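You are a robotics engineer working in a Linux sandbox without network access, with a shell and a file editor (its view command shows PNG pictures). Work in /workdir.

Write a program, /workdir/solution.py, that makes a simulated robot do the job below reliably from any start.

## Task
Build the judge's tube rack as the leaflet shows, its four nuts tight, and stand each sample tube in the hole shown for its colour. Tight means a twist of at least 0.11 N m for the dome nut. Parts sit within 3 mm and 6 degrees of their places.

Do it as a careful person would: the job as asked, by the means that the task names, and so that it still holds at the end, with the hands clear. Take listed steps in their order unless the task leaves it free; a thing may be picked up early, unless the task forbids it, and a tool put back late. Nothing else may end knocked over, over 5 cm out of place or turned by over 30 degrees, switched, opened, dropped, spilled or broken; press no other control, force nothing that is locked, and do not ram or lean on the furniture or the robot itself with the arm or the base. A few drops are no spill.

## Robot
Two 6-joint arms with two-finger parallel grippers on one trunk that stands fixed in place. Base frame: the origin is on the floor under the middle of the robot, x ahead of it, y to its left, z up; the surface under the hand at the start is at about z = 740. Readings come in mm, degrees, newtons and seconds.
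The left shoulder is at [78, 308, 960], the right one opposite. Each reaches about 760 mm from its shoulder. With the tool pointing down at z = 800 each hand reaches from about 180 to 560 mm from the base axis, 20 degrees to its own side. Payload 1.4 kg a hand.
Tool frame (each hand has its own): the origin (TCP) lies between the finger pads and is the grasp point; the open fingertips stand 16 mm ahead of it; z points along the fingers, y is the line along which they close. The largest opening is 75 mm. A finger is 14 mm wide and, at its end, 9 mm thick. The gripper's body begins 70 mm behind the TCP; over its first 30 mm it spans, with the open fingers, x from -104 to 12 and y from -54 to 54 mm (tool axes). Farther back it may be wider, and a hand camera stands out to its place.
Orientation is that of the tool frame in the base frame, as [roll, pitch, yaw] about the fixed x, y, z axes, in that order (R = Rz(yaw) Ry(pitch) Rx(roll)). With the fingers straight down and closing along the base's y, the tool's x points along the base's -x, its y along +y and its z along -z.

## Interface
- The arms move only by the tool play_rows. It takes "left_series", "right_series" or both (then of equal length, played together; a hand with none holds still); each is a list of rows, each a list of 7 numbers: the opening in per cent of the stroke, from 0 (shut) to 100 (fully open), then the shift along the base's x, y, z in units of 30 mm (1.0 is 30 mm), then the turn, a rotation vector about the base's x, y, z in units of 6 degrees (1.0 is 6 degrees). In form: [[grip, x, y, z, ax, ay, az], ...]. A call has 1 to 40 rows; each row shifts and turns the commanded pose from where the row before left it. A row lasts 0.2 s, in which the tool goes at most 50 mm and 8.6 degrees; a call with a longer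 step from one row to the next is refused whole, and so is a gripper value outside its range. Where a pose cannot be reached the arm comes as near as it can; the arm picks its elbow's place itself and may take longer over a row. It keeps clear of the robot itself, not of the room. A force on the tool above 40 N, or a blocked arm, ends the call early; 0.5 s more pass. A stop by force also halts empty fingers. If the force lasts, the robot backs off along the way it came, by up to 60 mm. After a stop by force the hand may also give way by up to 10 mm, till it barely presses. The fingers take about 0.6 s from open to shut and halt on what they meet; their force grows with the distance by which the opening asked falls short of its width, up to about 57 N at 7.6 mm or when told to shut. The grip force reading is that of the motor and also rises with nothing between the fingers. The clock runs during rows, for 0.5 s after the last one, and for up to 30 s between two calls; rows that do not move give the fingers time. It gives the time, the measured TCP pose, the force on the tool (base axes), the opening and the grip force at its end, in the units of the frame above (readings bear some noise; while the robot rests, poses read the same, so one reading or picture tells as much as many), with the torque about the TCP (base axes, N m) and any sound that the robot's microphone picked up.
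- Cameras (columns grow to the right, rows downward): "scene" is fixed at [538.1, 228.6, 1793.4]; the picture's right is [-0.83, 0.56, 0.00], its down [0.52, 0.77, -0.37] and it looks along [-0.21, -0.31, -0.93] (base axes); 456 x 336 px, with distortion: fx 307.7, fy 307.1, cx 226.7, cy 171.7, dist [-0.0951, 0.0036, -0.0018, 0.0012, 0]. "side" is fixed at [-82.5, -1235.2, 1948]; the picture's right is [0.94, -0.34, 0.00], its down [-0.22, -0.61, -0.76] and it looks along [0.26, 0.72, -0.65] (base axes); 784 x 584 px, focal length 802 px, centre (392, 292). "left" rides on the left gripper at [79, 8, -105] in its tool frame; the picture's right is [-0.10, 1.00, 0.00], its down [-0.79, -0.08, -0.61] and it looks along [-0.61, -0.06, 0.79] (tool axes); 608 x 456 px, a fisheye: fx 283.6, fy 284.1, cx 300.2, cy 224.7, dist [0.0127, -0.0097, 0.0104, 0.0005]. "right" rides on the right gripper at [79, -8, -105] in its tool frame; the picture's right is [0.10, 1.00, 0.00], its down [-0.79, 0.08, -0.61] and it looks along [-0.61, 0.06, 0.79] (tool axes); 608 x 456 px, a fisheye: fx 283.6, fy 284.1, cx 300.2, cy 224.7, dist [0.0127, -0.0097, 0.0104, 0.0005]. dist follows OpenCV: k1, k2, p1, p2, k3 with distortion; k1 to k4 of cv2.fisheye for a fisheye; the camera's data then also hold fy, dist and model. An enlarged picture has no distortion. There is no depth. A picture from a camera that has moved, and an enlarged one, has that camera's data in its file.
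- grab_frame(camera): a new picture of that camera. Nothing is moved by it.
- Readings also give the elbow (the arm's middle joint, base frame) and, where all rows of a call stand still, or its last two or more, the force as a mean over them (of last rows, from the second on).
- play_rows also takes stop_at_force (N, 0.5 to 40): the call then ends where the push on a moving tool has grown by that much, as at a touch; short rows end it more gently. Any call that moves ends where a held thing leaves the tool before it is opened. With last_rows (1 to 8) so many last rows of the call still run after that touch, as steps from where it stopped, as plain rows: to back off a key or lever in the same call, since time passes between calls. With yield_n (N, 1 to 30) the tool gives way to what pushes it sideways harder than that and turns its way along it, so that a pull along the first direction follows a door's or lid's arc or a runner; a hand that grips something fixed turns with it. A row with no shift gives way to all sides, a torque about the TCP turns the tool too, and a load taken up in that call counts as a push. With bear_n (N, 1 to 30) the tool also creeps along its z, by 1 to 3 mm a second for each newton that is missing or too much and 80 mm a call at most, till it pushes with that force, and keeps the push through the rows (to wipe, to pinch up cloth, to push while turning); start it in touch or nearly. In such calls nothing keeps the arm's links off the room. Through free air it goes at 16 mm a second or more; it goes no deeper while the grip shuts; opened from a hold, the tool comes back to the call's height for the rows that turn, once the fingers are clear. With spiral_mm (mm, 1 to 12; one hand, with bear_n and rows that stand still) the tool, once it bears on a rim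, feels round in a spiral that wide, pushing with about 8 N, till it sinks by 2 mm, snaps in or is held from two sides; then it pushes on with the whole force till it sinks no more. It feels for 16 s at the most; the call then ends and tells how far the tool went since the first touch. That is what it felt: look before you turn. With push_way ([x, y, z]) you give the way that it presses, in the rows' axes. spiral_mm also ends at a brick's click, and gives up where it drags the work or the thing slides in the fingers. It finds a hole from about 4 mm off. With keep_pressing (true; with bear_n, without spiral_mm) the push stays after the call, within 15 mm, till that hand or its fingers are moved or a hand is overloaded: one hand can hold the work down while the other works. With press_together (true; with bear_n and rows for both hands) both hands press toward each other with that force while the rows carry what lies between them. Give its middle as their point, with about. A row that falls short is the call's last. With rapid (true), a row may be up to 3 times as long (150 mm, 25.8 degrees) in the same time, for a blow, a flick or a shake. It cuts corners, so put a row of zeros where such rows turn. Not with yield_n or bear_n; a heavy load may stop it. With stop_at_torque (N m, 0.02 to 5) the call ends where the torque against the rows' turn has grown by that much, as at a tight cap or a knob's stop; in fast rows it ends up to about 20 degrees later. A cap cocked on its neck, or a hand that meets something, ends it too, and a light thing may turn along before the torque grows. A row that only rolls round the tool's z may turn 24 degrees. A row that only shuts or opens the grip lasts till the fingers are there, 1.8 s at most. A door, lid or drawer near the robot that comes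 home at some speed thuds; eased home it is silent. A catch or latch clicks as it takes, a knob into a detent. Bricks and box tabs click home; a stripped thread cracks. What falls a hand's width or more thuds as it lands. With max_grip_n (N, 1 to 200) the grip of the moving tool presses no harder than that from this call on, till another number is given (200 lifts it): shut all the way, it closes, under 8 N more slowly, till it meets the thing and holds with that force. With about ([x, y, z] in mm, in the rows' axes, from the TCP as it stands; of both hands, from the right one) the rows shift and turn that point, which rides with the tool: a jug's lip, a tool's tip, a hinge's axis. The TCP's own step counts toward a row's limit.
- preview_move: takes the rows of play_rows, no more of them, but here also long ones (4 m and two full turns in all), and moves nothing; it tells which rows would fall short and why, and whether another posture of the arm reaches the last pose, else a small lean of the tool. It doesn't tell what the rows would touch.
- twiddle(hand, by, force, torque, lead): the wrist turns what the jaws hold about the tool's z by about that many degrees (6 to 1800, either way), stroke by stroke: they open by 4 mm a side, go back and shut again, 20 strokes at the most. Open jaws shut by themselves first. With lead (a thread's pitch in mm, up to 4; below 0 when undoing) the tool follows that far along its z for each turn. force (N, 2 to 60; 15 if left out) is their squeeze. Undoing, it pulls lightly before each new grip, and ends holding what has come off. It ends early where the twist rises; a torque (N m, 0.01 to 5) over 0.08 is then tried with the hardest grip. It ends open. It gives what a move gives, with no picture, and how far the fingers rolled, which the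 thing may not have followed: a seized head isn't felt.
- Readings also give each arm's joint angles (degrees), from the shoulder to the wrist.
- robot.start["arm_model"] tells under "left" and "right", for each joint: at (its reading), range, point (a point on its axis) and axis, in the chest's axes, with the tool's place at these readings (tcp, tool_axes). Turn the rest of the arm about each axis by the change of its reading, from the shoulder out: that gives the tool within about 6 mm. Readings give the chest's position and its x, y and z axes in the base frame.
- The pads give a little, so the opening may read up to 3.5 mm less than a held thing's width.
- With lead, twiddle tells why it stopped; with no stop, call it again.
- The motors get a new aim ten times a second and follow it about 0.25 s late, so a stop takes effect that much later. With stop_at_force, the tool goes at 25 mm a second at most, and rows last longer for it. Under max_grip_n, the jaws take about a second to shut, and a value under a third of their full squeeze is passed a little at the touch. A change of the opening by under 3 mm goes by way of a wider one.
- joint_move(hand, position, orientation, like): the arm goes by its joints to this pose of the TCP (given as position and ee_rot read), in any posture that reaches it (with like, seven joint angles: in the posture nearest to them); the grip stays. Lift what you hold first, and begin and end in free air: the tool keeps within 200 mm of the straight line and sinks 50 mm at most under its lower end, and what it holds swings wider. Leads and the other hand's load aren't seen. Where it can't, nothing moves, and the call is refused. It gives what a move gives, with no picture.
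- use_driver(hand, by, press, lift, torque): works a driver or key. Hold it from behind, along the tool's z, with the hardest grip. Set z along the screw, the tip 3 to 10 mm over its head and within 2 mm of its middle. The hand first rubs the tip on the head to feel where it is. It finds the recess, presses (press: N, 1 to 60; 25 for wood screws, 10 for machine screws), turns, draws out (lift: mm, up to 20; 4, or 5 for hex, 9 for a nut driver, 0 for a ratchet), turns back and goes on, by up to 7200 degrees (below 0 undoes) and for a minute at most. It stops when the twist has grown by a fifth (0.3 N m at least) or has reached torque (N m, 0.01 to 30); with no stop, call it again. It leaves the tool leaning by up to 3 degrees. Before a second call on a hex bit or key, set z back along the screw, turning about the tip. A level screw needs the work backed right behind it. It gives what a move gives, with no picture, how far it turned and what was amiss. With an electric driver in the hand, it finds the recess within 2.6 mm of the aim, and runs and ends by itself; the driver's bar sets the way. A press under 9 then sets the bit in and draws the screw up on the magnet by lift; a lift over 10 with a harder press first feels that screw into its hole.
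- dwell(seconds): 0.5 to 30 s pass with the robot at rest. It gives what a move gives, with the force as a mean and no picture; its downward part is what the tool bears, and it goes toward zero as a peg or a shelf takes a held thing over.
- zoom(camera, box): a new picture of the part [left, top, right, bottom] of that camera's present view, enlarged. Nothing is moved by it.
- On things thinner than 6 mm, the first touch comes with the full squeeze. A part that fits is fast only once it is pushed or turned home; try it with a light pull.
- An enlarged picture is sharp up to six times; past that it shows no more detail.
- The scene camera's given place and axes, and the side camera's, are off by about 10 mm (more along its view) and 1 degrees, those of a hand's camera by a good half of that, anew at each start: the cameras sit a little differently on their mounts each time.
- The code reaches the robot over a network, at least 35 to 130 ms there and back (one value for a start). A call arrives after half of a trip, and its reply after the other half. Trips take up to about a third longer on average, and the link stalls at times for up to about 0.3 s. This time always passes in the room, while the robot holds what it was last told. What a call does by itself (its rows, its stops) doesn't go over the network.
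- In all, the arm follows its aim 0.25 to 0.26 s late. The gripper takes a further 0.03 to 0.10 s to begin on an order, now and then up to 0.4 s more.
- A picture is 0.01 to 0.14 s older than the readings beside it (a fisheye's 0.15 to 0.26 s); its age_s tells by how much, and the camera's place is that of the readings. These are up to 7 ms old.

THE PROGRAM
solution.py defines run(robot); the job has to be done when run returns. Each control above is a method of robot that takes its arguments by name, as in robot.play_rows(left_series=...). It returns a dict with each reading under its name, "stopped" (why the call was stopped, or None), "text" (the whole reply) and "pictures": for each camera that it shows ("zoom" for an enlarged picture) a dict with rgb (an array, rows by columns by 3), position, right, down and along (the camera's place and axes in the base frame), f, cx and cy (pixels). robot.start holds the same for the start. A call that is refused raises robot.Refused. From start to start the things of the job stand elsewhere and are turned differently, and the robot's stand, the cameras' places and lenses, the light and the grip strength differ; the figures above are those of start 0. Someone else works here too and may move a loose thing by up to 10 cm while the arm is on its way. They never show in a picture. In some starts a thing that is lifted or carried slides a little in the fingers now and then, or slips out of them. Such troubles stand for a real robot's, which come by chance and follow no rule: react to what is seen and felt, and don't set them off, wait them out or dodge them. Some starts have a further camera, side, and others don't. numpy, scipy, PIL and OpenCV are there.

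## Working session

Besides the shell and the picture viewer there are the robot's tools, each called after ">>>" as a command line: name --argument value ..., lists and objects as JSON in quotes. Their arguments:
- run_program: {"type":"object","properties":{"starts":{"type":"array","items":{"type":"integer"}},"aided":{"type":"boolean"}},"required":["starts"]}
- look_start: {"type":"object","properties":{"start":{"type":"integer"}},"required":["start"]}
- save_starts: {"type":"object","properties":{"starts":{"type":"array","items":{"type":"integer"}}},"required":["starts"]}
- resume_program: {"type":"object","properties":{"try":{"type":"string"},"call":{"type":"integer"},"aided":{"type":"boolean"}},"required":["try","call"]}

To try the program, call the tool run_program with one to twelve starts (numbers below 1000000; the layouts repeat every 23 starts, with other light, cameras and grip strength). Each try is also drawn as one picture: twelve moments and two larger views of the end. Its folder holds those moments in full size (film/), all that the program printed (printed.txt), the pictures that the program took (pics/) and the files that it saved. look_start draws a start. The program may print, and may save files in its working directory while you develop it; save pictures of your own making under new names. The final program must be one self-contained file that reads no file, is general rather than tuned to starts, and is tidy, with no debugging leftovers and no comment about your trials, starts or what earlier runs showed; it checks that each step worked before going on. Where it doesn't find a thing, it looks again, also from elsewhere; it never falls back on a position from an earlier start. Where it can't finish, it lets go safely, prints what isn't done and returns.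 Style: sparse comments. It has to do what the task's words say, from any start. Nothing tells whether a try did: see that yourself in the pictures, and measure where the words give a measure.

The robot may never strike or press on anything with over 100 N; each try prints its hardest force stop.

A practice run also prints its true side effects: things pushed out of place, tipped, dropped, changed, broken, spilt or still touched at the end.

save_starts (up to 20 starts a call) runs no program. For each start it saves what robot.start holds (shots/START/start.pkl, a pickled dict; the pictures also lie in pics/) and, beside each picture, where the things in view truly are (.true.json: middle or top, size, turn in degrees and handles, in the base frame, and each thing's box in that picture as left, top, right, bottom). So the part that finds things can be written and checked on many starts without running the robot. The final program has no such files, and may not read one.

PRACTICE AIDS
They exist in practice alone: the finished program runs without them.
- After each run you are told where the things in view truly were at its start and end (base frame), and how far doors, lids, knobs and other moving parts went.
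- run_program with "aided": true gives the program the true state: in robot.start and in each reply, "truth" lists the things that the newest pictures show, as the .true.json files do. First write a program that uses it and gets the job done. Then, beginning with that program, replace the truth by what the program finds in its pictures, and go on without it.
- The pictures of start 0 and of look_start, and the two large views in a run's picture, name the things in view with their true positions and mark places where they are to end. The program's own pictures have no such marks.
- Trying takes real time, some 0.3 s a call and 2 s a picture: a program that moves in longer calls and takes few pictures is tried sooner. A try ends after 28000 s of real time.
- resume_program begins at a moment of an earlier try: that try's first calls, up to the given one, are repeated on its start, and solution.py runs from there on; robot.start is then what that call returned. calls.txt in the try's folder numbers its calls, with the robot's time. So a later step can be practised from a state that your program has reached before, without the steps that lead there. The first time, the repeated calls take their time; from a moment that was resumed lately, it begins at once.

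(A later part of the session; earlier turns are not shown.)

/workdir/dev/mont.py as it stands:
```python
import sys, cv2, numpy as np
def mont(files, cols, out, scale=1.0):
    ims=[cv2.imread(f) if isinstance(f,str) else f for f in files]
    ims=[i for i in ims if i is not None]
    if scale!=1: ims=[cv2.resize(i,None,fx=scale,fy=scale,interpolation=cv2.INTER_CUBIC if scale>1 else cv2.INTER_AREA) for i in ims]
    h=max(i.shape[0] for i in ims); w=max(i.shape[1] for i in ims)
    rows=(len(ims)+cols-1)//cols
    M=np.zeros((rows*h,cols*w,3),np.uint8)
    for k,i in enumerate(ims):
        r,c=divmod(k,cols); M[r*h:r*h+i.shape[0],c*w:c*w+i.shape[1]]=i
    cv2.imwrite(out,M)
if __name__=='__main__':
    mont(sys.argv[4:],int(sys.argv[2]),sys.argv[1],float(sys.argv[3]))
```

>>> run_program --starts '[1]'

```text
start 1: the program crashed; ended at 47 s after 63 calls; force stops 0; side effects: none; picture: runs/005_start1/film.png
truly, at the start (base frame, mm): rack base middle [352.0, 1.0, 779.0], turned -148.0 degrees; short spacer middle [483.0, 324.0, 755.0], turned 112.0 degrees; long spacer middle [293.0, 168.0, 759.0], turned -58.0 degrees; short spacer middle [601.0, 416.0, 747.0], turned -83.0 degrees; long spacer middle [317.0, 287.0, 759.0], turned -167.0 degrees; short spacer middle [313.0, 214.0, 747.0], turned -167.0 degrees; long spacer middle [396.0, 205.0, 767.0], turned 69.0 degrees; short spacer middle [675.0, 289.0, 747.0], turned -85.0 degrees; long spacer middle [618.0, 201.0, 759.0], turned -26.0 degrees; holed acrylic plate middle [508.0, 63.0, 756.0], turned -92.0 degrees; holed acrylic plate middle [598.0, 60.0, 756.0], turned -92.0 degrees; blue-capped sample tube middle [363.0, -178.0, 802.0], turned -68.0 degrees; blue-capped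 sample tube middle [333.0, -238.0, 802.0], turned -68.0 degrees; green-capped sample tube middle [300.0, -155.0, 802.0], turned -68.0 degrees; green-capped sample tube middle [379.0, -220.0, 802.0], turned -68.0 degrees; yellow-capped sample tube middle [346.0, -136.0, 802.0], turned -68.0 degrees
truly, at the end (base frame, mm): rack base middle [352.0, 1.0, 779.0], turned -148.0 degrees; short spacer middle [483.0, 324.0, 755.0], turned 112.0 degrees; long spacer middle [293.0, 168.0, 759.0], turned -58.0 degrees; short spacer middle [601.0, 416.0, 747.0], turned -83.0 degrees; long spacer middle [317.0, 287.0, 759.0], turned -167.0 degrees; short spacer middle [313.0, 214.0, 747.0], turned -167.0 degrees; long spacer middle [396.0, 205.0, 767.0], turned 69.0 degrees; short spacer middle [675.0, 289.0, 747.0], turned -85.0 degrees; long spacer middle [618.0, 201.0, 759.0], turned -26.0 degrees; holed acrylic plate middle [508.0, 63.0, 756.0], turned -92.0 degrees; holed acrylic plate middle [598.0, 60.0, 756.0], turned -92.0 degrees; blue-capped sample tube middle [363.0, -178.0, 802.0], turned -68.0 degrees; blue-capped sample tube middle [333.0, -238.0, 802.0], turned -68.0 degrees; green-capped sample tube middle [300.0, -155.0, 802.0], turned -68.0 degrees; green-capped sample tube middle [379.0, -220.0, 802.0], turned -68.0 degrees; yellow-capped sample tube middle [346.0, -136.0, 802.0], turned -68.0 degrees
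, 1) 1 0 t 35.1 err [-0.7  0.1  0. ] [ 0.1  0.1 -0.4] F [2.1, -1.4, 0.6] None 75.1 0.73
(0, 0, 0) (0, 1, 0) 1 0 t 35.9 err [ 0.1 -0.2  0.2] [ 0.26 -0.09 -0.2 ] F [-4.7, 1.7, 0.0] None 75.1 0.71
(0, 0, 0) (0, 1, 0) 1 0 t 36.6 err [ 0.1 -0.4  0.5] [ 0.31 -0.18 -0.11] F [-3.8, 0.3, -0.5] None 75.1 0.68
(0, 0, 0) (0, 1, 0) 1 0 t 37.6 err [ 0.1  0.2 -0.2] [ 0.26 -0.08  0.08] F [-5.0, 2.0, -0.5] None 75.1 1.32
(0, 0, 0) (1, 0, 0) 1 0 t 38.3 err [ 0.3 -0.6 -0.1] [-0.14 -0.15 -0.05] F [3.1, -1.8, -0.3] None 75.1 0.78
(0, 0, 0) (1, 0, 0) 1 0 t 39.1 err [-0.3 -0.3  0. ] [-0.24 -0.11 -0.19] F [-3.1, 1.6, 0.3] None 75.1 0.78
(0, 0, 0) (1, 0, 0) 1 0 t 40.0 err [-0.6 -0.2  0.2] [-0.14 -0.05 -0.04] F [-5.2, 3.5, 0.1] None 75.1 0.82
(0, 0, 0) (-3, -3, -3) 1 0 t 40.7 err [-0.1 -0.3 -0.1] [ 0.23 -0.12  0.22] F [4.5, -3.4, 0.5] None 75.1 0.72
(0, 0, 0) (0, 0, 0) 1 3 t 42.0 err [-0.3 -0.2 -0.2] [ 0.23 -0.02  0.22] F [3.5, -1.5, -0.1] None 75.1 1.02
5.621466636657715
(0, 0, 0) (0, 0, 0) 1 3 t 44.0 err [-0.2 -0.2 -0.2] [ 0.13 -0.02  0.22] F [0.3, 0.2, 0.3] None 22.6 1.25
3.8553194999694824
(0, 0, 0) (0, 0, 0) 1 3 t 45.8 err [-0.2 -0.3 -0.2] [ 0.13 -0.02  0.22] F [0.4, 0.4, -1.0] None 0.0 1.31
4.1300530433654785
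time: 46.9
left_position: [399.9, 120.4, 900.3]
left_ee_rot: [-180.0, 0.0, 180.0]
left_contact_force: [-5.2, 3.6, -1.4]
left_moment: [0.04, -0.06, 0.05]
left_opening: 0.0
left_grip_force: 38.4
left_joint angles: [25.1, 35.7, 0.0, 75.8, 68.6, 90.0, 25.1]
left_elbow: [218.6, 224.0, 1175.9]
right_position: [310.4, -125.9, 975.3]
right_ee_rot: [-179.8, 0.2, -179.9]
right_contact_force: [0.1, -1.0, -0.3]
right_moment: [0.02, 0.01, -0.01]
right_opening: 74.9
right_grip_force: 0.0
right_joint angles: [30.7, 15.3, 0.0, 88.3, 76.4, 90.2, 30.7]
right_elbow: [135.7, -255.4, 1214.0]
chest position: [-0.1, 0.0, 960.1]
chest axes: [[1.0, 0.0, 0.0], [0.0, 1.0, 0.0], [0.0, 0.0, 1.0]]
Traceback (most recent call last):
  File "solution.py", line 40, in run
    r=robot.joint_move(hand='right',position=[380,-130,850],orientation=[140,0,-90])
Refused: it found no way there; nothing moved
```

```bash
cd /workdir; R=runs/005_start1; head -47 $R/printed.txt; python3 dev/mont.py dev/m.png 3 1 $R/g100.png $R/g30.png $R/g0.png $R/z100.png $R/z30.png $R/z0.png
```

```text
(60, 0, -60) (0, 0, 0) 3 0 t 1.2 err [-0.9 -1.  -0.4] [-0.   0.   0.2] F [-3.6, 1.8, 0.5] None 75.1 1.21
(0, 0, 0) (0, 0, 0) 1 0 t 2.0 err [-0.9 -0.9 -0.3] [-0.   0.   0.2] F [-2.5, 1.5, -0.4] None 75.1 0.67
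(0, 0, 0) (0, 0, 0) 1 0 t 2.7 err [-0.9 -0.9 -0.3] [-0.   0.   0.2] F [-1.8, -0.4, -0.1] None 75.1 0.67
(0, 0, 0) (0, 0, 0) 1 0 t 3.5 err [-0.9 -1.  -0.3] [-0.   0.   0.2] F [-2.3, 1.6, -0.7] None 75.1 0.69
(0, 0, -40) (0, 0, 0) 2 3 t 5.0 err [-0.1 -0.6  0.2] [-0.  -0.1  0.1] F [0.6, -0.1, 1.9] None 75.1 1.22
(0, 0, 0) (0, 0, 0) 1 0 t 5.8 err [-0.1 -0.6  0.2] [-0.  -0.1  0.1] F [0.1, 0.0, 0.8] None 75.1 1.38
[1. 0. 0.] (0, 0, 0) 1 0 t 6.5 err [-0.9 -0.1 -0.3] [ 0.1 -0.   0.1] F [-1.9, 1.8, 0.3] None 75.1 0.75
[1. 0. 0.] (0, 0, 0) 1 0 t 7.3 err [ 0.3 -0.5 -0.3] [-0.  -0.1  0.1] F [-3.1, 0.9, -0.9] None 75.1 0.78
[1. 0. 0.] (0, 0, 0) 1 0 t 8.0 err [ 0.2 -0.3  0.1] [-0.  -0.1  0.1] F [-2.4, 1.4, -0.5] None 75.1 0.74
[1. 0. 0.] (0, 0, 0) 1 0 t 8.8 err [ 0.3 -0.3  0.3] [-0.  -0.2  0.2] F [-3.4, -0.4, -0.4] None 75.1 0.67
[1. 0. 0.] (0, 0, 0) 1 0 t 9.5 err [ 0.6 -0.2  0.4] [-0.  -0.2  0.2] F [-2.1, 0.7, -1.2] None 75.1 0.72
[1. 0. 0.] (0, 0, 0) 1 0 t 10.3 err [-0.3 -0.3 -0.3] [-0.  -0.1  0.2] F [-3.0, 1.2, 0.1] None 75.1 0.73
[-1.  0.  0.] (0, 0, 0) 1 0 t 11.0 err [ 0.7 -0.3 -0.3] [-0.  -0.1  0.2] F [-3.1, -0.4, 0.6] None 75.1 1.28
[-1.  0.  0.] (0, 0, 0) 1 0 t 11.8 err [ 0.1  0.1 -1.1] [0.1 0.1 0.1] F [3.1, -2.0, 0.0] None 75.1 0.72
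[-1.  0.  0.] (0, 0, 0) 1 0 t 12.5 err [ 0.1 -0.1 -0.5] [ 0.1 -0.   0. ] F [3.4, -1.3, 0.4] None 75.1 0.71
[-1.  0.  0.] (0, 0, 0) 1 0 t 13.3 err [ 0.   0.1 -0.4] [0.1 0.1 0. ] F [2.9, -1.8, -1.7] None 75.1 0.72
[-1.  0.  0.] (0, 0, 0) 1 0 t 14.0 err [-0.1  0.1 -0.9] [ 0.1  0.1 -0.1] F [2.9, -0.8, -0.2] None 75.1 0.7
[-1.  0.  0.] (0, 0, 0) 1 0 t 14.8 err [-0.2  0.5 -0.4] [ 0.1  0.1 -0.1] F [3.2, -1.2, 0.5] None 75.1 0.7
[0. 1. 0.] (0, 0, 0) 1 0 t 15.5 err [-0.6  0.2 -0.8] [0.1 0.1 0. ] F [4.1, -1.7, 0.7] None 75.1 0.69
[0. 1. 0.] (0, 0, 0) 1 0 t 16.3 err [ 0.  -0.1 -1. ] [0.1 0.1 0.1] F [3.2, -1.3, 0.3] None 75.1 1.33
[0. 1. 0.] (0, 0, 0) 1 0 t 17.0 err [-1.   0.  -0.1] [0.1 0.1 0.1] F [3.1, -1.9, -0.7] None 75.1 0.76
[0. 1. 0.] (0, 0, 0) 1 0 t 17.8 err [-0.6 -0.6 -0.5] [0.1 0.1 0.2] F [1.6, -1.2, 0.2] None 75.1 0.7
[0. 1. 0.] (0, 0, 0) 1 0 t 18.5 err [-0.3 -0.2 -0.6] [0.1 0.1 0.2] F [2.2, -1.9, -0.6] None 75.1 0.75
[0. 1. 0.] (0, 0, 0) 1 0 t 19.3 err [-0.5  0.2 -0.9] [0.1 0.1 0.2] F [2.4, -1.4, 0.2] None 75.1 0.65
[ 0. -1.  0.] (0, 0, 0) 1 0 t 20.0 err [-0.6  0.  -0.9] [0.1 0.1 0.1] F [1.3, -0.3, 0.8] None 75.1 0.74
[ 0. -1.  0.] (0, 0, 0) 1 0 t 20.8 err [-0.6  1.  -0.8] [0.1 0.1 0. ] F [-0.5, 0.0, -1.2] None 75.1 0.71
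[ 0. -1.  0.] (0, 0, 0) 1 0 t 21.5 err [ 0.1  0.7 -0.5] [-0.  -0.1 -0. ] F [-2.3, 1.8, -1.1] None 75.1 1.3
[ 0. -1.  0.] (0, 0, 0) 1 0 t 22.3 err [ 0.5  0.6 -0.1] [-0.  -0.1 -0.1] F [-5.1, 2.6, -0.4] None 75.1 0.71
[ 0. -1.  0.] (0, 0, 0) 1 0 t 23.0 err [0.7 0.9 0.9] [-0.  -0.2 -0.1] F [-2.9, 2.0, -0.1] None 75.1 0.76
[ 0. -1.  0.] (0, 0, 0) 1 0 t 23.8 err [-0.3  0.7 -0.1] [-0.  -0.1 -0.1] F [0.0, 0.9, 0.8] None 75.1 0.72
[0. 0. 1.] (0, 0, 0) 1 0 t 24.5 err [ 0.1  0.2 -0.2] [-0.  -0.1 -0.1] F [-5.3, 2.7, -0.5] None 75.1 0.73
[0. 0. 1.] (0, 0, 0) 1 0 t 25.3 err [-0.3  0.3 -0.7] [-0.   0.  -0.1] F [0.4, -0.3, 0.2] None 75.1 0.71
[0. 0. 1.] (0, 0, 0) 1 0 t 26.1 err [ 0.  -0.1 -0.3] [-0.  -0.1 -0.1] F [6.5, -1.5, -1.1] None 75.1 0.79
[0. 0. 1.] (0, 0, 0) 1 0 t 26.9 err [-0.2  0.5 -1.5] [-0.   0.  -0.1] F [0.0, -0.2, -0.6] None 75.1 1.38
[0. 0. 1.] (0, 0, 0) 1 0 t 27.6 err [ 0.4  0.2 -0.6] [-0.  -0.1 -0.1] F [2.5, -0.4, -0.2] None 75.1 0.75
[0. 0. 1.] (0, 0, 0) 1 0 t 28.4 err [ 0.1  0.4 -1.5] [-0.   0.  -0.1] F [-2.9, 1.7, -1.0] None 75.1 0.73
[ 0.  0. -1.] (0, 0, 0) 1 0 t 29.1 err [-0.2  0.3 -0.7] [-0.   0.  -0.1] F [3.7, -0.3, -0.3] None 75.1 0.75
[ 0.  0. -1.] (0, 0, 0) 1 0 t 29.9 err [-0.3  0.6  0. ] [ 0.1 -0.  -0.1] F [2.6, -1.2, -0.6] None 75.1 0.72
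[ 0.  0. -1.] (0, 0, 0) 1 0 t 30.6 err [-0.5  0.9  0.2] [0.1 0.1 0. ] F [1.5, -0.4, 0.1] None 75.1 0.72
[ 0.  0. -1.] (0, 0, 0) 1 0 t 31.4 err [-0.4  0.2  0.7] [-0.  -0.1 -0.1] F [0.3, -0.2, 1.6] None 75.1 0.66
[ 0.  0. -1.] (0, 0, 0) 1 0 t 32.1 err [-0.4  0.5  1.3] [-0.   0.  -0.1] F [0.0, 0.5, 0.4] None 75.1 1.26
[ 0.  0. -1.] (0, 0, 0) 1 0 t 32.9 err [-0.4  0.7  1. ] [-0.  0. -0.] F [-0.9, 0.6, 1.2] None 75.1 0.73
(0, 0, 0) (0, 0, 1) 1 0 t 33.6 err [-0.5  0.2  0.6] [ 0.1  0.  -0.2] F [-1.0, 0.6, 0.2] None 75.1 0.75
(0, 0, 0) (0, 0, 1) 1 0 t 34.4 err [-0.8  0.2  0.3] [ 0.1  0.1 -0.1] F [-0.1, -0.1, -1.4] None 75.1 0.72
(0, 0, 0) (0, 0, 1) 1 0 t 35.1 err [-0.7  0.1  0. ] [ 0.1  0.1 -0.4] F [2.1, -1.4, 0.6] None 75.1 0.73
(0, 0, 0) (0, 1, 0) 1 0 t 35.9 err [ 0.1 -0.2  0.2] [ 0.26 -0.09 -0.2 ] F [-4.7, 1.7, 0.0] None 75.1 0.71
(0, 0, 0) (0, 1, 0) 1 0 t 36.6 err [ 0.1 -0.4  0.5] [ 0.31 -0.18 -0.11] F [-3.8, 0.3, -0.5] None 75.1 0.68
```

View /workdir/dev/m.png

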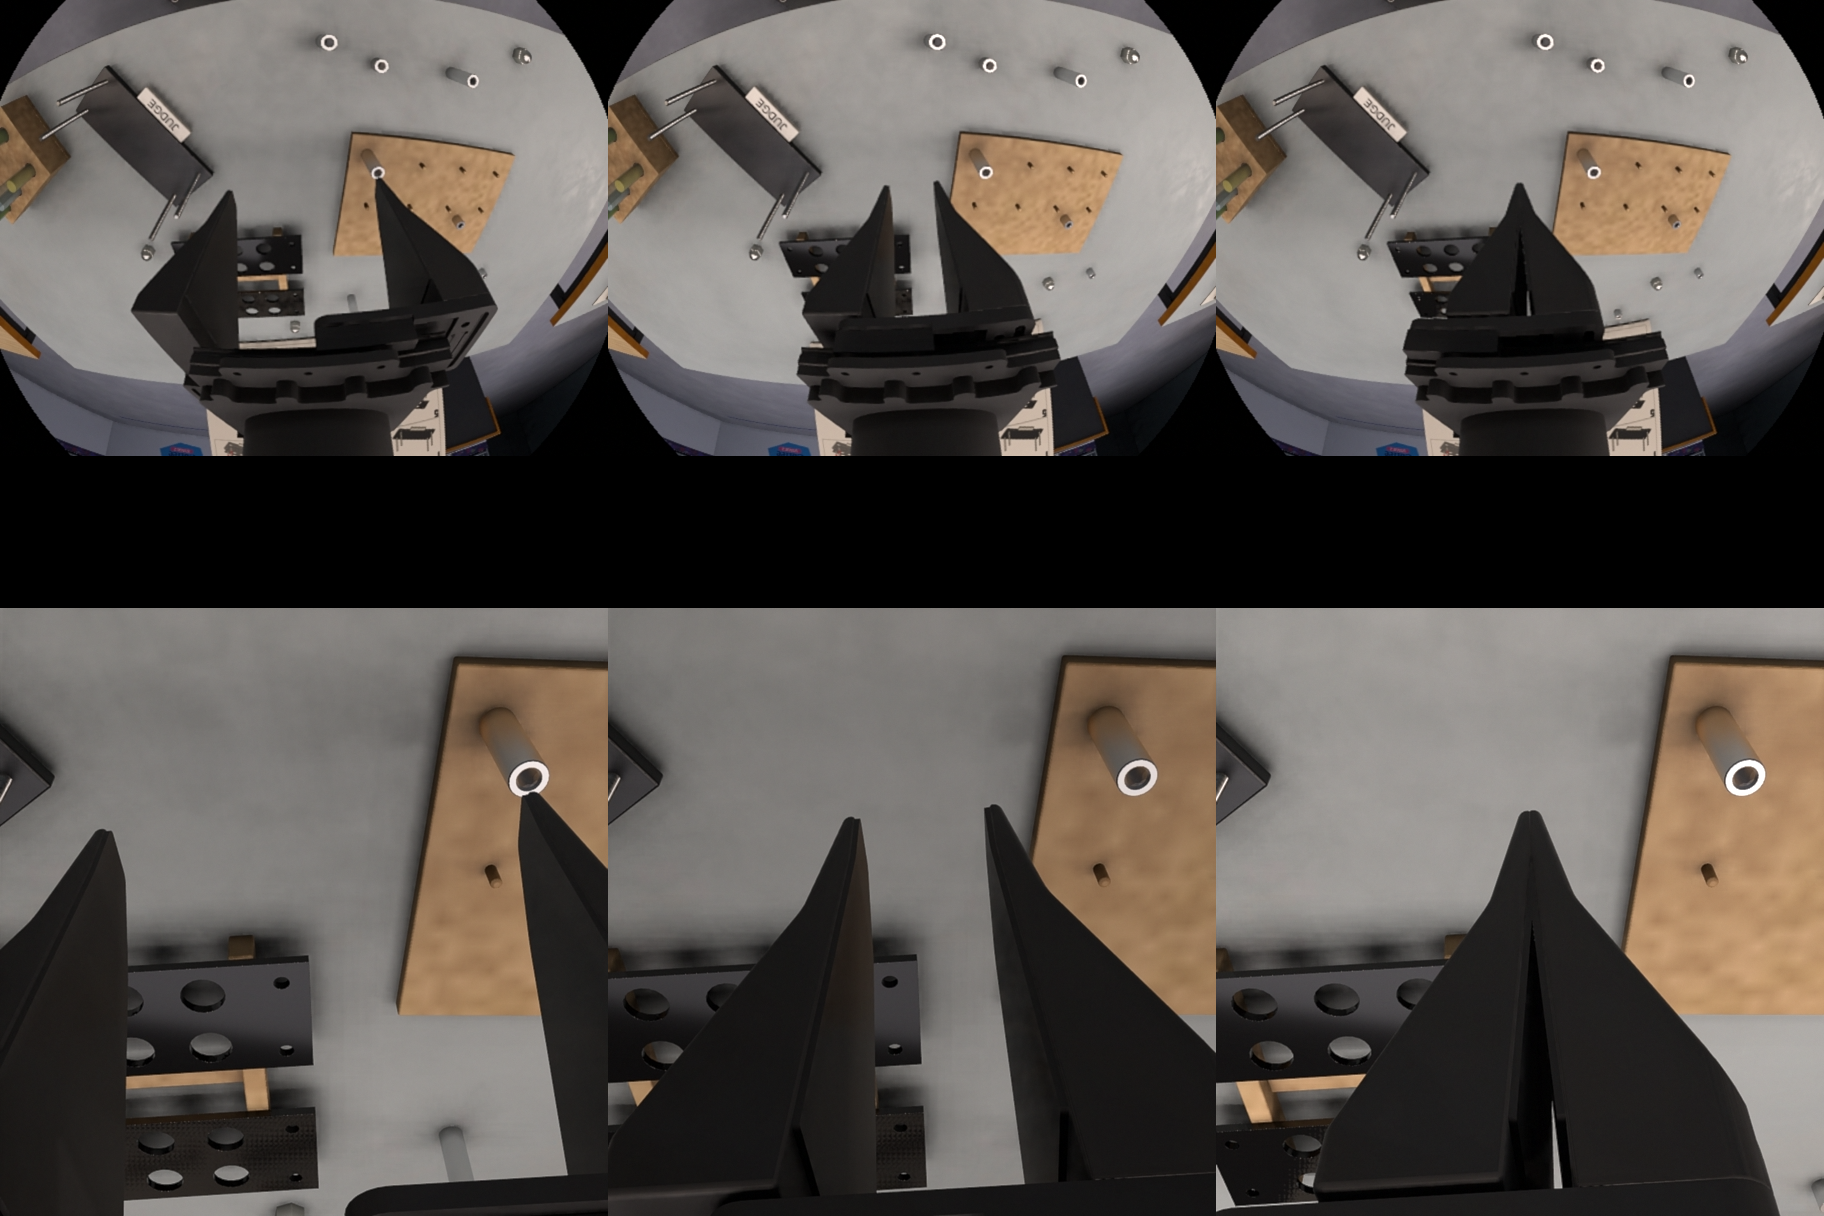

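```bash
cd /workdir; cat > dev/lib0.py <<'EOF'
import numpy as np, cv2, pickle, time
from scipy.spatial.transform import Rotation as Ro
np.set_printoptions(precision=2,suppress=True,linewidth=160)
def rx(a): c,s=np.cos(a),np.sin(a); return np.array([[1,0,0],[0,c,-s],[0,s,c]])
def ry(a): c,s=np.cos(a),np.sin(a); return np.array([[c,0,s],[0,1,0],[-s,0,c]])
def rz(a): c,s=np.cos(a),np.sin(a); return np.array([[c,-s,0],[s,c,0],[0,0,1]])
def T(R=np.eye(3),p=(0,0,0)):
    M=np.eye(4); M[:3,:3]=R; M[:3,3]=p; return M
rad=np.radians
LO=rad([-148,-88,2,-88,-88,-118]); HI=rad([148,118,175,88,88,118])
ROOT={'left':np.array([60,300,960.]),'right':np.array([60,-300,960.])}
def fk(h,q):
    R=rz(q[0]); p=ROOT[h]+R@[20,0,0]
    R=R@ry(q[1]); p=p+R@[0,0,264]
    R=R@ry(q[2]); p=p+R@[-60,0,245]
    R=R@ry(q[3]); p=p+R@[0,0,74]
    R=R@rx(q[4])@rz(q[5]); return T(R,p+R@[44,0,166.3])
def ik(h,M,margin=0.03):
    R=M[:3,:3]; W=M[:3,3]-R@[44,0,166.3]-ROOT[h]
    q1=np.arctan2(W[1],W[0]); A=rz(-q1)@R
    q5=-np.arcsin(np.clip(A[1,2],-1,1)); th=np.arctan2(A[0,2],A[2,2])%(2*np.pi); q6=np.arctan2(A[1,0],A[1,1])
    x=np.hypot(W[0],W[1])-20-74*np.sin(th); z=W[2]-74*np.cos(th)
    L=np.hypot(60,245); c=(x*x+z*z-264**2-L*L)/(2*264*L)
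    if abs(c)>1: return None
    e=np.arccos(c); q2=np.arctan2(x,z)-np.arctan2(L*np.sin(e),264+L*np.cos(e)); q3=e+np.arctan2(60,245)
    q=np.array([q1,q2,q3,th-q2-q3,q5,q6])
    return q if np.all(q>LO+margin) and np.all(q<HI-margin) else None
def aim(p,yaw=0,pitch=0,roll=0):
    return T(rz(rad(yaw))@ry(np.pi-rad(pitch))@rz(rad(roll)),p)
def readq(r,h):
    a=np.array(r[h+'_joint angles'])[[0,1,3,4,5,6]]-[0,0,0,0,90,0]
    return rad(a*([-1,1,1,1,-1,-1] if h=='left' else 1))
def readM(r,h): return T(Ro.from_euler('xyz',r[h+'_ee_rot'],degrees=True).as_matrix(),r[h+'_position'])
def radial(h,p): d=np.array(p)-ROOT[h]; return np.degrees(np.arctan2(d[1],d[0]))
class Arm:
    def __init__(s,robot,h):
        s.robot=robot; s.h=h; s.r=robot.start; s.cmd=readM(s.r,h); s.g=100
    def play(s,Ms,still=0,**kw):
        rows=[]; c=s.cmd
        for M in Ms:
            rows.append([s.g,*((M[:3,3]-c[:3,3])/30),*(np.degrees(Ro.from_matrix(M[:3,:3]@c[:3,:3].T).as_rotvec())/6)]); c=M
        rows+=[[s.g,0,0,0,0,0,0]]*still
        rows=[[float(v) for v in r] for r in rows]
        for i in range(0,len(rows),40):
            s.r=s.robot.play_rows(**{s.h+'_series':rows[i:i+40]},**kw)
            if s.r['stopped']: print('STOP',s.r['stopped']); s.cmd=readM(s.r,s.h); return s.r
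        s.cmd=c; return s.r
    def go(s,M,still=0,step=45,**kw):
        q0=ik(s.h,s.cmd,-1); q1=ik(s.h,M)
        if q1 is None: return None
        for n in range(1,100):
            Ms=[s.cmd]+[fk(s.h,q0+(q1-q0)*(i+1)/n) for i in range(n)]
            if all(np.linalg.norm(a[:3,3]-b[:3,3])<step and np.linalg.norm(Ro.from_matrix(a[:3,:3]@b[:3,:3].T).as_rotvec())<rad(8.4) for a,b in zip(Ms,Ms[1:])): break
        return s.play(Ms[1:],still,**kw)
    def line(s,M,step=30,still=0,**kw):
        d=M[:3,3]-s.cmd[:3,3]; w=Ro.from_matrix(M[:3,:3]@s.cmd[:3,:3].T).as_rotvec()
        n=max(1,int(np.ceil(max(np.linalg.norm(d)/step,np.linalg.norm(w)/rad(8.4)))))
        return s.play([T(Ro.from_rotvec(w*(i+1)/n).as_matrix()@s.cmd[:3,:3],s.cmd[:3,3]+d*(i+1)/n) for i in range(n)],still,**kw)
def truth(r,name):
    t=r['truth']; out={}
    for v in (t.values() if isinstance(t,dict) else [t]):
        for o in (v['things'] if isinstance(v,dict) else v):
            if name in o['name']: out[tuple(o['centre'])]=o
    return list(out.values())
EOF
cat dev/lib0.py > solution.py; cat >> solution.py <<'EOF'
def run(robot):
    print(type(robot.start['truth']), str(robot.start['truth'])[:300])
    A={h:Arm(robot,h) for h in ROOT}
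    for h in A:
        print(h,fk(h,readq(robot.start,h))[:3,3],robot.start[h+'_position'],np.degrees(ik(h,A[h].cmd)-readq(robot.start,h)))
    pl=sorted(truth(robot.start,'plate'),key=lambda o:o['centre'][0])
    c=np.mean([o['centre'] for o in pl],0)
    rng=np.random.default_rng(0); log=[]
    park={'left':aim([250,450,990],20),'right':aim([250,-450,990],-20)}
    for h in A: A[h].go(park[h])
    t0=time.time()
    for h,a in A.items():
        n=0
        while n<22:
            p=np.array([c[0]+rng.uniform(-250,80),c[1]+rng.uniform(-200,200),rng.uniform(900,980)])
            M=aim(p,radial(h,p)+rng.uniform(-100,100),rng.uniform(-10,50),rng.uniform(-10,10))
            if ik(h,M,0.06) is None: continue
            C=(M@[79,0,-105,1])[:3]
            if C[2]<930: continue
            d=M[:3,:3].T@(c-C); d/=np.linalg.norm(d)
            if d[0]<-0.3 or d[2]<0.72 or np.linalg.norm(c-C)>400: continue
            r=a.go(M,still=1); g=robot.grab_frame(camera=h); n+=1
            log.append(dict(h=h,q=readq(r,h),M=readM(r,h),cmd=a.cmd,pic=g['pictures'][h],truth=g['truth'],F=r[h+'_contact_force']))
            print(h,n,(readM(r,h)-a.cmd)[:3,3],r[h+'_contact_force'],r['time'],round(time.time()-t0))
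        a.go(park[h])
    pickle.dump(log,open('log.pkl','wb'))
EOF
```

```text
(no output)
```

>>> run_program --starts '[0,1,7]' --aided true

```text
start 0: the program ran to its end; ended at 132 s after 92 calls; force stops 0; side effects: none; picture: runs/006_start0/film.png
truly, at the start (base frame, mm): rack base middle [318.0, -94.0, 779.0], turned 54.0 degrees; short spacer middle [239.0, 337.0, 747.0], turned -73.0 degrees; long spacer middle [251.0, 13.0, 759.0], turned -38.0 degrees; short spacer middle [445.0, 308.0, 747.0], turned -146.0 degrees; long spacer middle [265.0, 93.0, 759.0], turned 119.0 degrees; short spacer middle [469.0, 249.0, 755.0], turned 118.0 degrees; long spacer middle [401.0, 233.0, 767.0], turned -117.0 degrees; short spacer middle [281.0, 55.0, 747.0], turned -158.0 degrees; long spacer middle [582.0, 71.0, 759.0], turned -133.0 degrees; holed acrylic plate middle [454.0, -120.0, 756.0], turned -99.0 degrees; holed acrylic plate middle [543.0, -134.0, 756.0], turned -99.0 degrees; blue-capped sample tube middle [398.0, -323.0, 802.0], turned -65.0 degrees; blue-capped sample tube middle [372.0, -385.0, 802.0], turned -65.0 degrees; green-capped sample tube middle [334.0, -303.0, 802.0], turned -65.0 degrees; green-capped sample tube middle [417.0, -364.0, 802.0], turned -65.0 degrees; yellow-capped sample tube middle [380.0, -282.0, 802.0], turned -65.0 degrees
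truly, at the end (base frame, mm): rack base middle [318.0, -94.0, 779.0], turned 54.0 degrees; short spacer middle [239.0, 337.0, 747.0], turned -73.0 degrees; long spacer middle [251.0, 13.0, 759.0], turned -38.0 degrees; short spacer middle [445.0, 308.0, 747.0], turned -146.0 degrees; long spacer middle [265.0, 93.0, 759.0], turned 119.0 degrees; short spacer middle [469.0, 249.0, 755.0], turned 118.0 degrees; long spacer middle [401.0, 233.0, 767.0], turned -117.0 degrees; short spacer middle [281.0, 55.0, 747.0], turned -158.0 degrees; long spacer middle [582.0, 71.0, 759.0], turned -133.0 degrees; holed acrylic plate middle [454.0, -120.0, 756.0], turned -99.0 degrees; holed acrylic plate middle [543.0, -134.0, 756.0], turned -99.0 degrees; blue-capped sample tube middle [398.0, -323.0, 802.0], turned -65.0 degrees; blue-capped sample tube middle [372.0, -385.0, 802.0], turned -65.0 degrees; green-capped sample tube middle [334.0, -303.0, 802.0], turned -65.0 degrees; green-capped sample tube middle [417.0, -364.0, 802.0], turned -65.0 degrees; yellow-capped sample tube middle [380.0, -282.0, 802.0], turned -65.0 degrees
5  0.05  0.   -0.04 -0.02  0.05]
right [ 298.77 -257.95 1011.71] [298.9, -258.0, 1011.5] [ 0.04  0.02  0.02 -0.04  0.09  0.04]
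left 1 [-0.14  0.85  0.79] [-2.5, 1.9, -1.1] 7.6 6
left 2 [-0.6   1.51 -2.57] [-2.4, 1.4, -1.0] 10.6 9
left 3 [-0.55 -0.98  0.35] [2.9, -1.8, 0.8] 13.8 14
left 4 [-0.99  1.12 -0.52] [-3.8, 3.6, -0.6] 15.4 17
left 5 [-1.23  0.42  0.26] [-4.1, 2.3, -0.4] 18.6 21
left 6 [ 0.12 -1.16  1.06] [4.2, -0.9, 1.2] 20.4 24
left 7 [ 0.55 -0.05  0.29] [5.0, -4.7, 1.1] 23.1 28
left 8 [-0.98 -0.95 -0.2 ] [8.0, -4.5, 0.6] 25.3 32
left 9 [ 0.07 -1.85  0.43] [1.0, -2.9, 0.5] 27.7 35
left 10 [ 1.08 -0.72  0.84] [-3.4, 1.4, -1.1] 31.7 39
left 11 [-0.57 -0.4   0.23] [-5.0, 2.8, -1.1] 33.6 42
left 12 [-0.62 -0.66 -0.73] [-0.3, -0.5, -1.4] 35.6 45
left 13 [ 1.3  -0.94  0.74] [2.2, -2.4, 2.8] 37.0 48
left 14 [-0.49 -1.78 -0.16] [5.2, -7.3, 1.3] 40.8 52
left 15 [ 1.47 -0.42  0.6 ] [-2.0, 5.8, -1.6] 44.6 57
left 16 [-1.04 -1.18 -0.63] [-1.1, 2.3, -0.8] 47.2 60
left 17 [ 0.24 -0.68  0.31] [-0.5, 1.5, 1.1] 49.2 63
left 18 [ 0.85  0.62 -0.74] [-5.5, 7.3, -2.2] 51.1 67
left 19 [ 0.58 -1.55 -1.15] [-3.2, 2.7, -0.6] 53.1 70
left 20 [1.18 0.16 1.22] [-6.6, 5.1, -2.5] 55.0 73
left 21 [1.23 0.86 0.44] [-7.5, 5.4, -2.9] 56.4 76
left 22 [-1.64 -0.28  0.14] [-1.2, 1.2, -1.0] 60.2 80
right 1 [ 0.79  1.41 -0.93] [0.0, 0.3, 0.6] 67.4 87
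right 2 [-0.05 -0.27 -0.49] [-2.9, -2.6, -0.7] 69.3 91
right 3 [1.4  2.28 0.44] [2.2, 1.8, -0.5] 70.7 94
right 4 [-0.62  0.96  1.37] [-3.9, -3.1, -1.5] 72.9 97
right 5 [-1.62 -2.12  2.4 ] [1.5, 1.0, 0.5] 75.1 101
right 6 [-0.47 -0.11  0.02] [-3.4, -1.2, -1.3] 78.1 105
right 7 [-0.66  0.46 -0.94] [2.2, 3.1, 0.6] 82.7 109
right 8 [-1.5   0.62 -0.38] [-2.9, -1.0, -0.4] 86.5 113
right 9 [-0.56 -0.61  0.65] [-3.0, -2.2, -1.8] 89.3 117
right 10 [-0.19 -0.32 -1.16] [4.8, -0.6, 0.3] 92.9 121
right 11 [0.82 1.16 0.22] [0.9, 0.1, -0.1] 98.7 127
right 12 [ 0.34  0.73 -0.34] [3.4, 2.2, 0.6] 104.4 132
right 13 [-3.5  -1.88  1.87] [-3.7, -1.9, -0.5] 106.0 134
right 14 [ 3.18 -1.97  1.91] [4.2, 1.5, 1.1] 107.4 137
right 15 [-0.23  0.06 -1.79] [-10.5, -1.0, -2.6] 109.2 140
right 16 [0.99 0.34 0.16] [3.8, 4.5, 1.2] 111.3 143
right 17 [ 2.75 -1.53 -1.62] [2.4, 1.0, 1.2] 113.1 146
right 18 [ 0.94 -2.16 -0.22] [-4.2, -1.7, -2.7] 114.9 149
right 19 [ 0.12  0.9  -0.39] [-6.8, -2.1, -0.8] 116.7 151
right 20 [-0.06  2.01  0.43] [6.7, 2.0, 1.5] 121.9 156
right 21 [-0.37  0.96 -0.92] [-0.9, -0.3, 0.3] 126.1 160
right 22 [0.61 1.08 0.29] [-5.7, -1.7, -2.0] 129.5 164

start 1: the program ran to its end; ended at 124 s after 92 calls; force stops 0; side effects: none; picture: runs/006_start1/film.png
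truly, at the start (base frame, mm): rack base middle [352.0, 1.0, 779.0], turned -148.0 degrees; short spacer middle [483.0, 324.0, 755.0], turned 112.0 degrees; long spacer middle [293.0, 168.0, 759.0], turned -58.0 degrees; short spacer middle [601.0, 416.0, 747.0], turned -83.0 degrees; long spacer middle [317.0, 287.0, 759.0], turned -167.0 degrees; short spacer middle [313.0, 214.0, 747.0], turned -167.0 degrees; long spacer middle [396.0, 205.0, 767.0], turned 69.0 degrees; short spacer middle [675.0, 289.0, 747.0], turned -85.0 degrees; long spacer middle [618.0, 201.0, 759.0], turned -26.0 degrees; holed acrylic plate middle [508.0, 63.0, 756.0], turned -92.0 degrees; holed acrylic plate middle [598.0, 60.0, 756.0], turned -92.0 degrees; blue-capped sample tube middle [363.0, -178.0, 802.0], turned -68.0 degrees; blue-capped sample tube middle [333.0, -238.0, 802.0], turned -68.0 degrees; green-capped sample tube middle [300.0, -155.0, 802.0], turned -68.0 degrees; green-capped sample tube middle [379.0, -220.0, 802.0], turned -68.0 degrees; yellow-capped sample tube middle [346.0, -136.0, 802.0], turned -68.0 degrees
truly, at the end (base frame, mm): rack base middle [352.0, 1.0, 779.0], turned -148.0 degrees; short spacer middle [483.0, 324.0, 755.0], turned 112.0 degrees; long spacer middle [293.0, 168.0, 759.0], turned -58.0 degrees; short spacer middle [601.0, 416.0, 747.0], turned -83.0 degrees; long spacer middle [317.0, 287.0, 759.0], turned -167.0 degrees; short spacer middle [313.0, 214.0, 747.0], turned -167.0 degrees; long spacer middle [396.0, 205.0, 767.0], turned 69.0 degrees; short spacer middle [675.0, 289.0, 747.0], turned -85.0 degrees; long spacer middle [618.0, 201.0, 759.0], turned -26.0 degrees; holed acrylic plate middle [508.0, 63.0,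 756.0], turned -92.0 degrees; holed acrylic plate middle [598.0, 60.0, 756.0], turned -92.0 degrees; blue-capped sample tube middle [363.0, -178.0, 802.0], turned -68.0 degrees; blue-capped sample tube middle [333.0, -238.0, 802.0], turned -68.0 degrees; green-capped sample tube middle [300.0, -155.0, 802.0], turned -68.0 degrees; green-capped sample tube middle [379.0, -220.0, 802.0], turned -68.0 degrees; yellow-capped sample tube middle [346.0, -136.0, 802.0], turned -68.0 degrees
40.4, 975.2] [ 0.02  0.03 -0.04  0.02 -0.05  0.02]
right [ 309.98 -125.51  974.97] [310.3, -125.8, 975.3] [-0.03 -0.04 -0.04  0.01  0.07 -0.03]
left 1 [0.1  0.23 0.43] [0.4, 0.0, 1.2] 8.8 5
left 2 [ 0.46 -0.99  0.21] [0.2, -0.4, 0.9] 14.1 11
left 3 [-0.79 -1.65 -0.49] [1.7, -1.7, 2.1] 15.7 15
left 4 [-0.02 -0.11 -0.09] [-10.5, 0.5, -2.1] 18.3 19
left 5 [-0.   -0.29 -1.27] [5.8, -1.5, 1.1] 20.3 22
left 6 [ 0.85  0.02 -0.55] [4.0, -0.5, 0.9] 23.5 26
left 7 [0.11 0.22 0.68] [-4.5, 0.8, -0.4] 24.7 29
left 8 [ 0.37  0.32 -0.74] [-4.3, 1.1, -1.2] 28.0 33
left 9 [ 1.32 -0.36 -1.24] [4.3, -1.4, 1.5] 29.6 36
left 10 [-0.96 -0.48 -0.61] [8.0, -6.6, 1.6] 32.2 40
left 11 [-0.25 -0.85 -0.21] [1.8, -0.7, 0.7] 36.5 45
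left 12 [ 0.17 -0.52  1.38] [1.9, -1.0, 0.7] 38.2 48
left 13 [-0.18  0.45 -1.2 ] [3.2, 0.3, 0.8] 41.5 52
left 14 [ 0.37  0.15 -0.17] [2.6, -1.6, 0.3] 43.7 56
left 15 [0.37 0.41 1.11] [-4.8, 1.8, -1.3] 45.5 59
left 16 [ 0.18  0.68 -1.46] [1.7, 0.0, 0.9] 49.0 63
left 17 [ 0.37  0.56 -0.22] [2.4, -1.3, 0.8] 51.2 66
left 18 [-1.42  1.24 -1.63] [3.4, -1.8, 0.6] 52.8 69
left 19 [-0.7   0.66 -0.36] [-4.0, 2.2, -0.4] 54.0 72
left 20 [-0.29 -0.6  -1.62] [0.4, -1.2, 0.5] 57.8 76
left 21 [-0.99  0.19 -2.96] [1.6, -0.5, 1.0] 59.9 79
left 22 [-0.39  0.82 -0.26] [3.4, -1.7, 0.3] 61.8 82
right 1 [-0.15 -0.05 -0.36] [-1.8, -1.8, -0.6] 67.9 89
right 2 [ 0.63 -0.16  0.43] [4.6, 3.9, 2.4] 72.2 94
right 3 [-0.39  0.52 -0.54] [4.8, 4.3, 1.6] 76.4 99
right 4 [ 0.55 -0.48 -0.64] [2.1, 2.2, 0.5] 78.4 102
right 5 [-0.9   0.37  0.15] [4.3, 4.8, 0.5] 79.8 105
right 6 [-0.14 -0.26  0.22] [-3.0, -0.7, -1.3] 83.5 110
right 7 [-1.86 -0.48  1.18] [3.4, 3.3, 0.4] 86.7 114
right 8 [-1.02 -0.24 -1.58] [-0.3, -0.3, -0.3] 88.1 116
right 9 [-2.18 -0.02 -0.05] [4.7, 3.1, 0.8] 89.9 119
right 10 [-0.87 -0.14  0.44] [7.1, 7.2, 3.0] 91.8 123
right 11 [-0.68 -0.53  1.06] [0.4, 0.5, 0.4] 94.0 126
right 12 [-0.57 -1.16 -1.86] [5.0, 1.9, 1.6] 97.3 130
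right 13 [-0.02  0.38 -1.5 ] [4.6, 3.3, -0.2] 98.7 133
right 14 [-0.16 -0.84 -0.14] [-4.0, -5.7, -1.5] 101.3 136
right 15 [ 0.69  0.17 -0.05] [5.0, 3.8, 1.4] 103.1 139
right 16 [-0.75  0.57  0.58] [-6.5, -5.6, -1.3] 104.9 142
right 17 [-0.47 -1.64 -0.92] [2.3, -0.2, 0.6] 107.3 145
right 18 [ 0.59 -0.68 -0.18] [2.4, 0.9, 0.2] 109.1 149
right 19 [ 1.12  0.1  -1.03] [-0.8, 0.0, -1.8] 111.3 152
right 20 [ 0.47 -0.05  0.16] [-2.8, -3.6, -0.7] 115.9 156
right 21 [ 0.12 -1.46 -0.71] [2.0, 1.4, 1.0] 118.3 159
right 22 [-0.65 -1.29 -1.42] [6.1, 1.4, 1.3] 120.2 162

start 7: the program ran to its end; ended at 131 s after 92 calls; force stops 0; side effects: none; picture: runs/006_start7/film.png
truly, at the start (base frame, mm): rack base middle [622.0, -178.0, 779.0], turned -91.0 degrees; short spacer middle [327.0, -3.0, 747.0], turned -123.0 degrees; long spacer middle [350.0, 142.0, 759.0], turned 109.0 degrees; short spacer middle [417.0, 325.0, 755.0], turned -153.0 degrees; long spacer middle [621.0, 24.0, 759.0], turned 86.0 degrees; short spacer middle [604.0, 93.0, 747.0], turned -132.0 degrees; long spacer middle [490.0, 404.0, 759.0], turned 109.0 degrees; short spacer middle [445.0, 285.0, 755.0], turned -117.0 degrees; long spacer middle [689.0, 49.0, 759.0], turned -27.0 degrees; holed acrylic plate middle [429.0, 4.0, 756.0], turned -81.0 degrees; holed acrylic plate middle [518.0, 18.0, 756.0], turned -81.0 degrees; blue-capped sample tube middle [425.0, -205.0, 802.0], turned -66.0 degrees; blue-capped sample tube middle [398.0, -267.0, 802.0], turned -66.0 degrees; green-capped sample tube middle [361.0, -185.0, 802.0], turned -66.0 degrees; green-capped sample tube middle [443.0, -247.0, 802.0], turned -66.0 degrees; yellow-capped sample tube middle [407.0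, -164.0, 802.0], turned -66.0 degrees
truly, at the end (base frame, mm): rack base middle [622.0, -178.0, 779.0], turned -91.0 degrees; short spacer middle [327.0, -3.0, 747.0], turned -123.0 degrees; long spacer middle [350.0, 142.0, 759.0], turned 109.0 degrees; short spacer middle [417.0, 325.0, 755.0], turned -153.0 degrees; long spacer middle [621.0, 24.0, 759.0], turned 86.0 degrees; short spacer middle [604.0, 93.0, 747.0], turned -132.0 degrees; long spacer middle [490.0, 404.0, 759.0], turned 109.0 degrees; short spacer middle [445.0, 285.0, 755.0], turned -117.0 degrees; long spacer middle [689.0, 49.0, 759.0], turned -27.0 degrees; holed acrylic plate middle [429.0, 4.0, 756.0], turned -81.0 degrees; holed acrylic plate middle [518.0, 18.0, 756.0], turned -81.0 degrees; blue-capped sample tube middle [425.0, -205.0, 802.0], turned -66.0 degrees; blue-capped sample tube middle [398.0, -267.0, 802.0], turned -66.0 degrees; green-capped sample tube middle [361.0, -185.0, 802.0], turned -66.0 degrees; green-capped sample tube middle [443.0, -247.0, 802.0], turned -66.0 degrees; yellow-capped sample tube middle [407.0, -164.0, 802.0], turned -66.0 degrees
] [-0.01 -0.09  0.08 -0.06  0.05  0.09]
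right [ 339.3  -201.86  975.28] [339.1, -201.9, 975.4] [ 0.01 -0.1   0.09 -0.05  0.01  0.01]
left 1 [-1.49  0.3   2.51] [-2.5, 2.2, -1.1] 7.6 4
left 2 [ 1.    0.73 -0.57] [-3.4, 4.2, -1.6] 13.7 11
left 3 [-0.59  0.13 -0.01] [2.9, -2.8, 0.5] 18.1 16
left 4 [ 0.76 -0.75 -0.31] [2.0, -1.0, -0.1] 22.1 21
left 5 [-0.34 -0.29  1.51] [-2.9, 1.7, -1.0] 27.0 26
left 6 [ 0.18  0.69 -0.09] [7.3, -2.8, 1.7] 29.6 30
left 7 [-0.2  -1.09 -0.97] [-0.6, 0.1, -0.7] 31.6 33
left 8 [ 0.7  -0.26  1.29] [-4.5, 4.4, -1.3] 33.5 35
left 9 [-1.25 -0.88  1.75] [4.5, -2.2, 1.1] 35.7 39
left 10 [-0.76  1.08  0.89] [-4.2, 4.0, -1.7] 38.0 42
left 11 [ 2.51 -1.38  0.78] [-0.5, -1.2, 0.5] 40.0 45
left 12 [-0.03 -0.98 -0.14] [-4.8, 0.0, 1.3] 43.0 49
left 13 [0.92 1.44 0.46] [2.7, -0.6, 0.3] 44.7 52
left 14 [-0.26  0.22  1.39] [0.0, -1.8, 0.7] 47.3 55
left 15 [0.75 0.55 0.29] [3.0, -2.0, -0.4] 51.6 60
left 16 [-0.73  0.48  1.68] [-1.9, 1.8, 0.0] 53.2 63
left 17 [1.56 1.27 2.98] [-5.1, 3.4, -1.2] 55.0 65
left 18 [1.42 0.35 0.1 ] [2.6, -1.7, -0.1] 57.0 69
left 19 [-0.23 -0.05 -2.17] [0.4, -0.9, 0.7] 59.2 72
left 20 [ 1.77 -0.79  0.81] [-3.4, 1.5, -0.1] 61.1 75
left 21 [0.09 0.51 2.07] [-4.9, 2.2, -1.3] 62.5 78
left 22 [0.48 0.38 0.84] [1.6, -1.2, 0.4] 65.6 81
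right 1 [-2.52  0.44  1.37] [-2.4, -2.3, -0.7] 73.4 88
right 2 [ 0.9  -1.04  2.24] [-6.2, -7.6, -2.8] 74.6 91
right 3 [ 0.61 -0.11  0.04] [-3.5, -0.5, 0.3] 77.7 95
right 4 [-1.78 -0.   -1.25] [3.3, 2.0, 0.8] 79.7 98
right 5 [1.15 1.05 0.04] [0.3, 2.0, 0.0] 82.2 102
right 6 [-0.37 -0.77  1.93] [-0.3, -0.6, 1.4] 84.6 105
right 7 [-0.37 -1.76  0.43] [-2.1, -2.3, 0.2] 87.4 109
right 8 [-1.49 -0.85 -0.8 ] [-1.5, -3.0, -0.4] 91.5 113
right 9 [-1.09  0.32 -0.84] [-0.5, -0.1, -2.7] 93.1 116
right 10 [ 1.5   0.38 -0.15] [-3.4, -3.0, -1.0] 95.7 120
right 11 [-0.55 -0.68 -1.54] [2.0, 2.0, 0.9] 97.6 123
right 12 [-0.1   0.07  0.05] [1.6, 1.2, -0.6] 99.0 126
right 13 [ 1.16  0.54 -0.98] [-2.0, -0.4, -2.4] 102.6 129
right 14 [-0.36 -1.28 -0.12] [-3.6, -2.3, -0.4] 106.1 133
right 15 [ 0.29  0.31 -0.22] [-1.8, -3.0, -0.1] 108.3 137
right 16 [-1.02  0.06 -0.58] [-0.6, -0.8, -2.1] 110.7 140
right 17 [0.82 0.28 1.45] [4.1, 1.9, 1.9] 112.6 143
right 18 [0.73 0.26 0.24] [-4.1, -1.8, -0.8] 114.5 146
right 19 [-0.68  1.37  0.46] [2.1, 3.9, 0.9] 116.9 149
right 20 [ 0.76 -0.65 -0.74] [-0.8, -1.5, -2.1] 118.9 152
right 21 [0.72 0.69 0.79] [-2.2, -0.9, -0.6] 124.0 156
right 22 [ 0.56 -0.03 -0.09] [2.0, 1.8, -0.2] 126.8 160
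```

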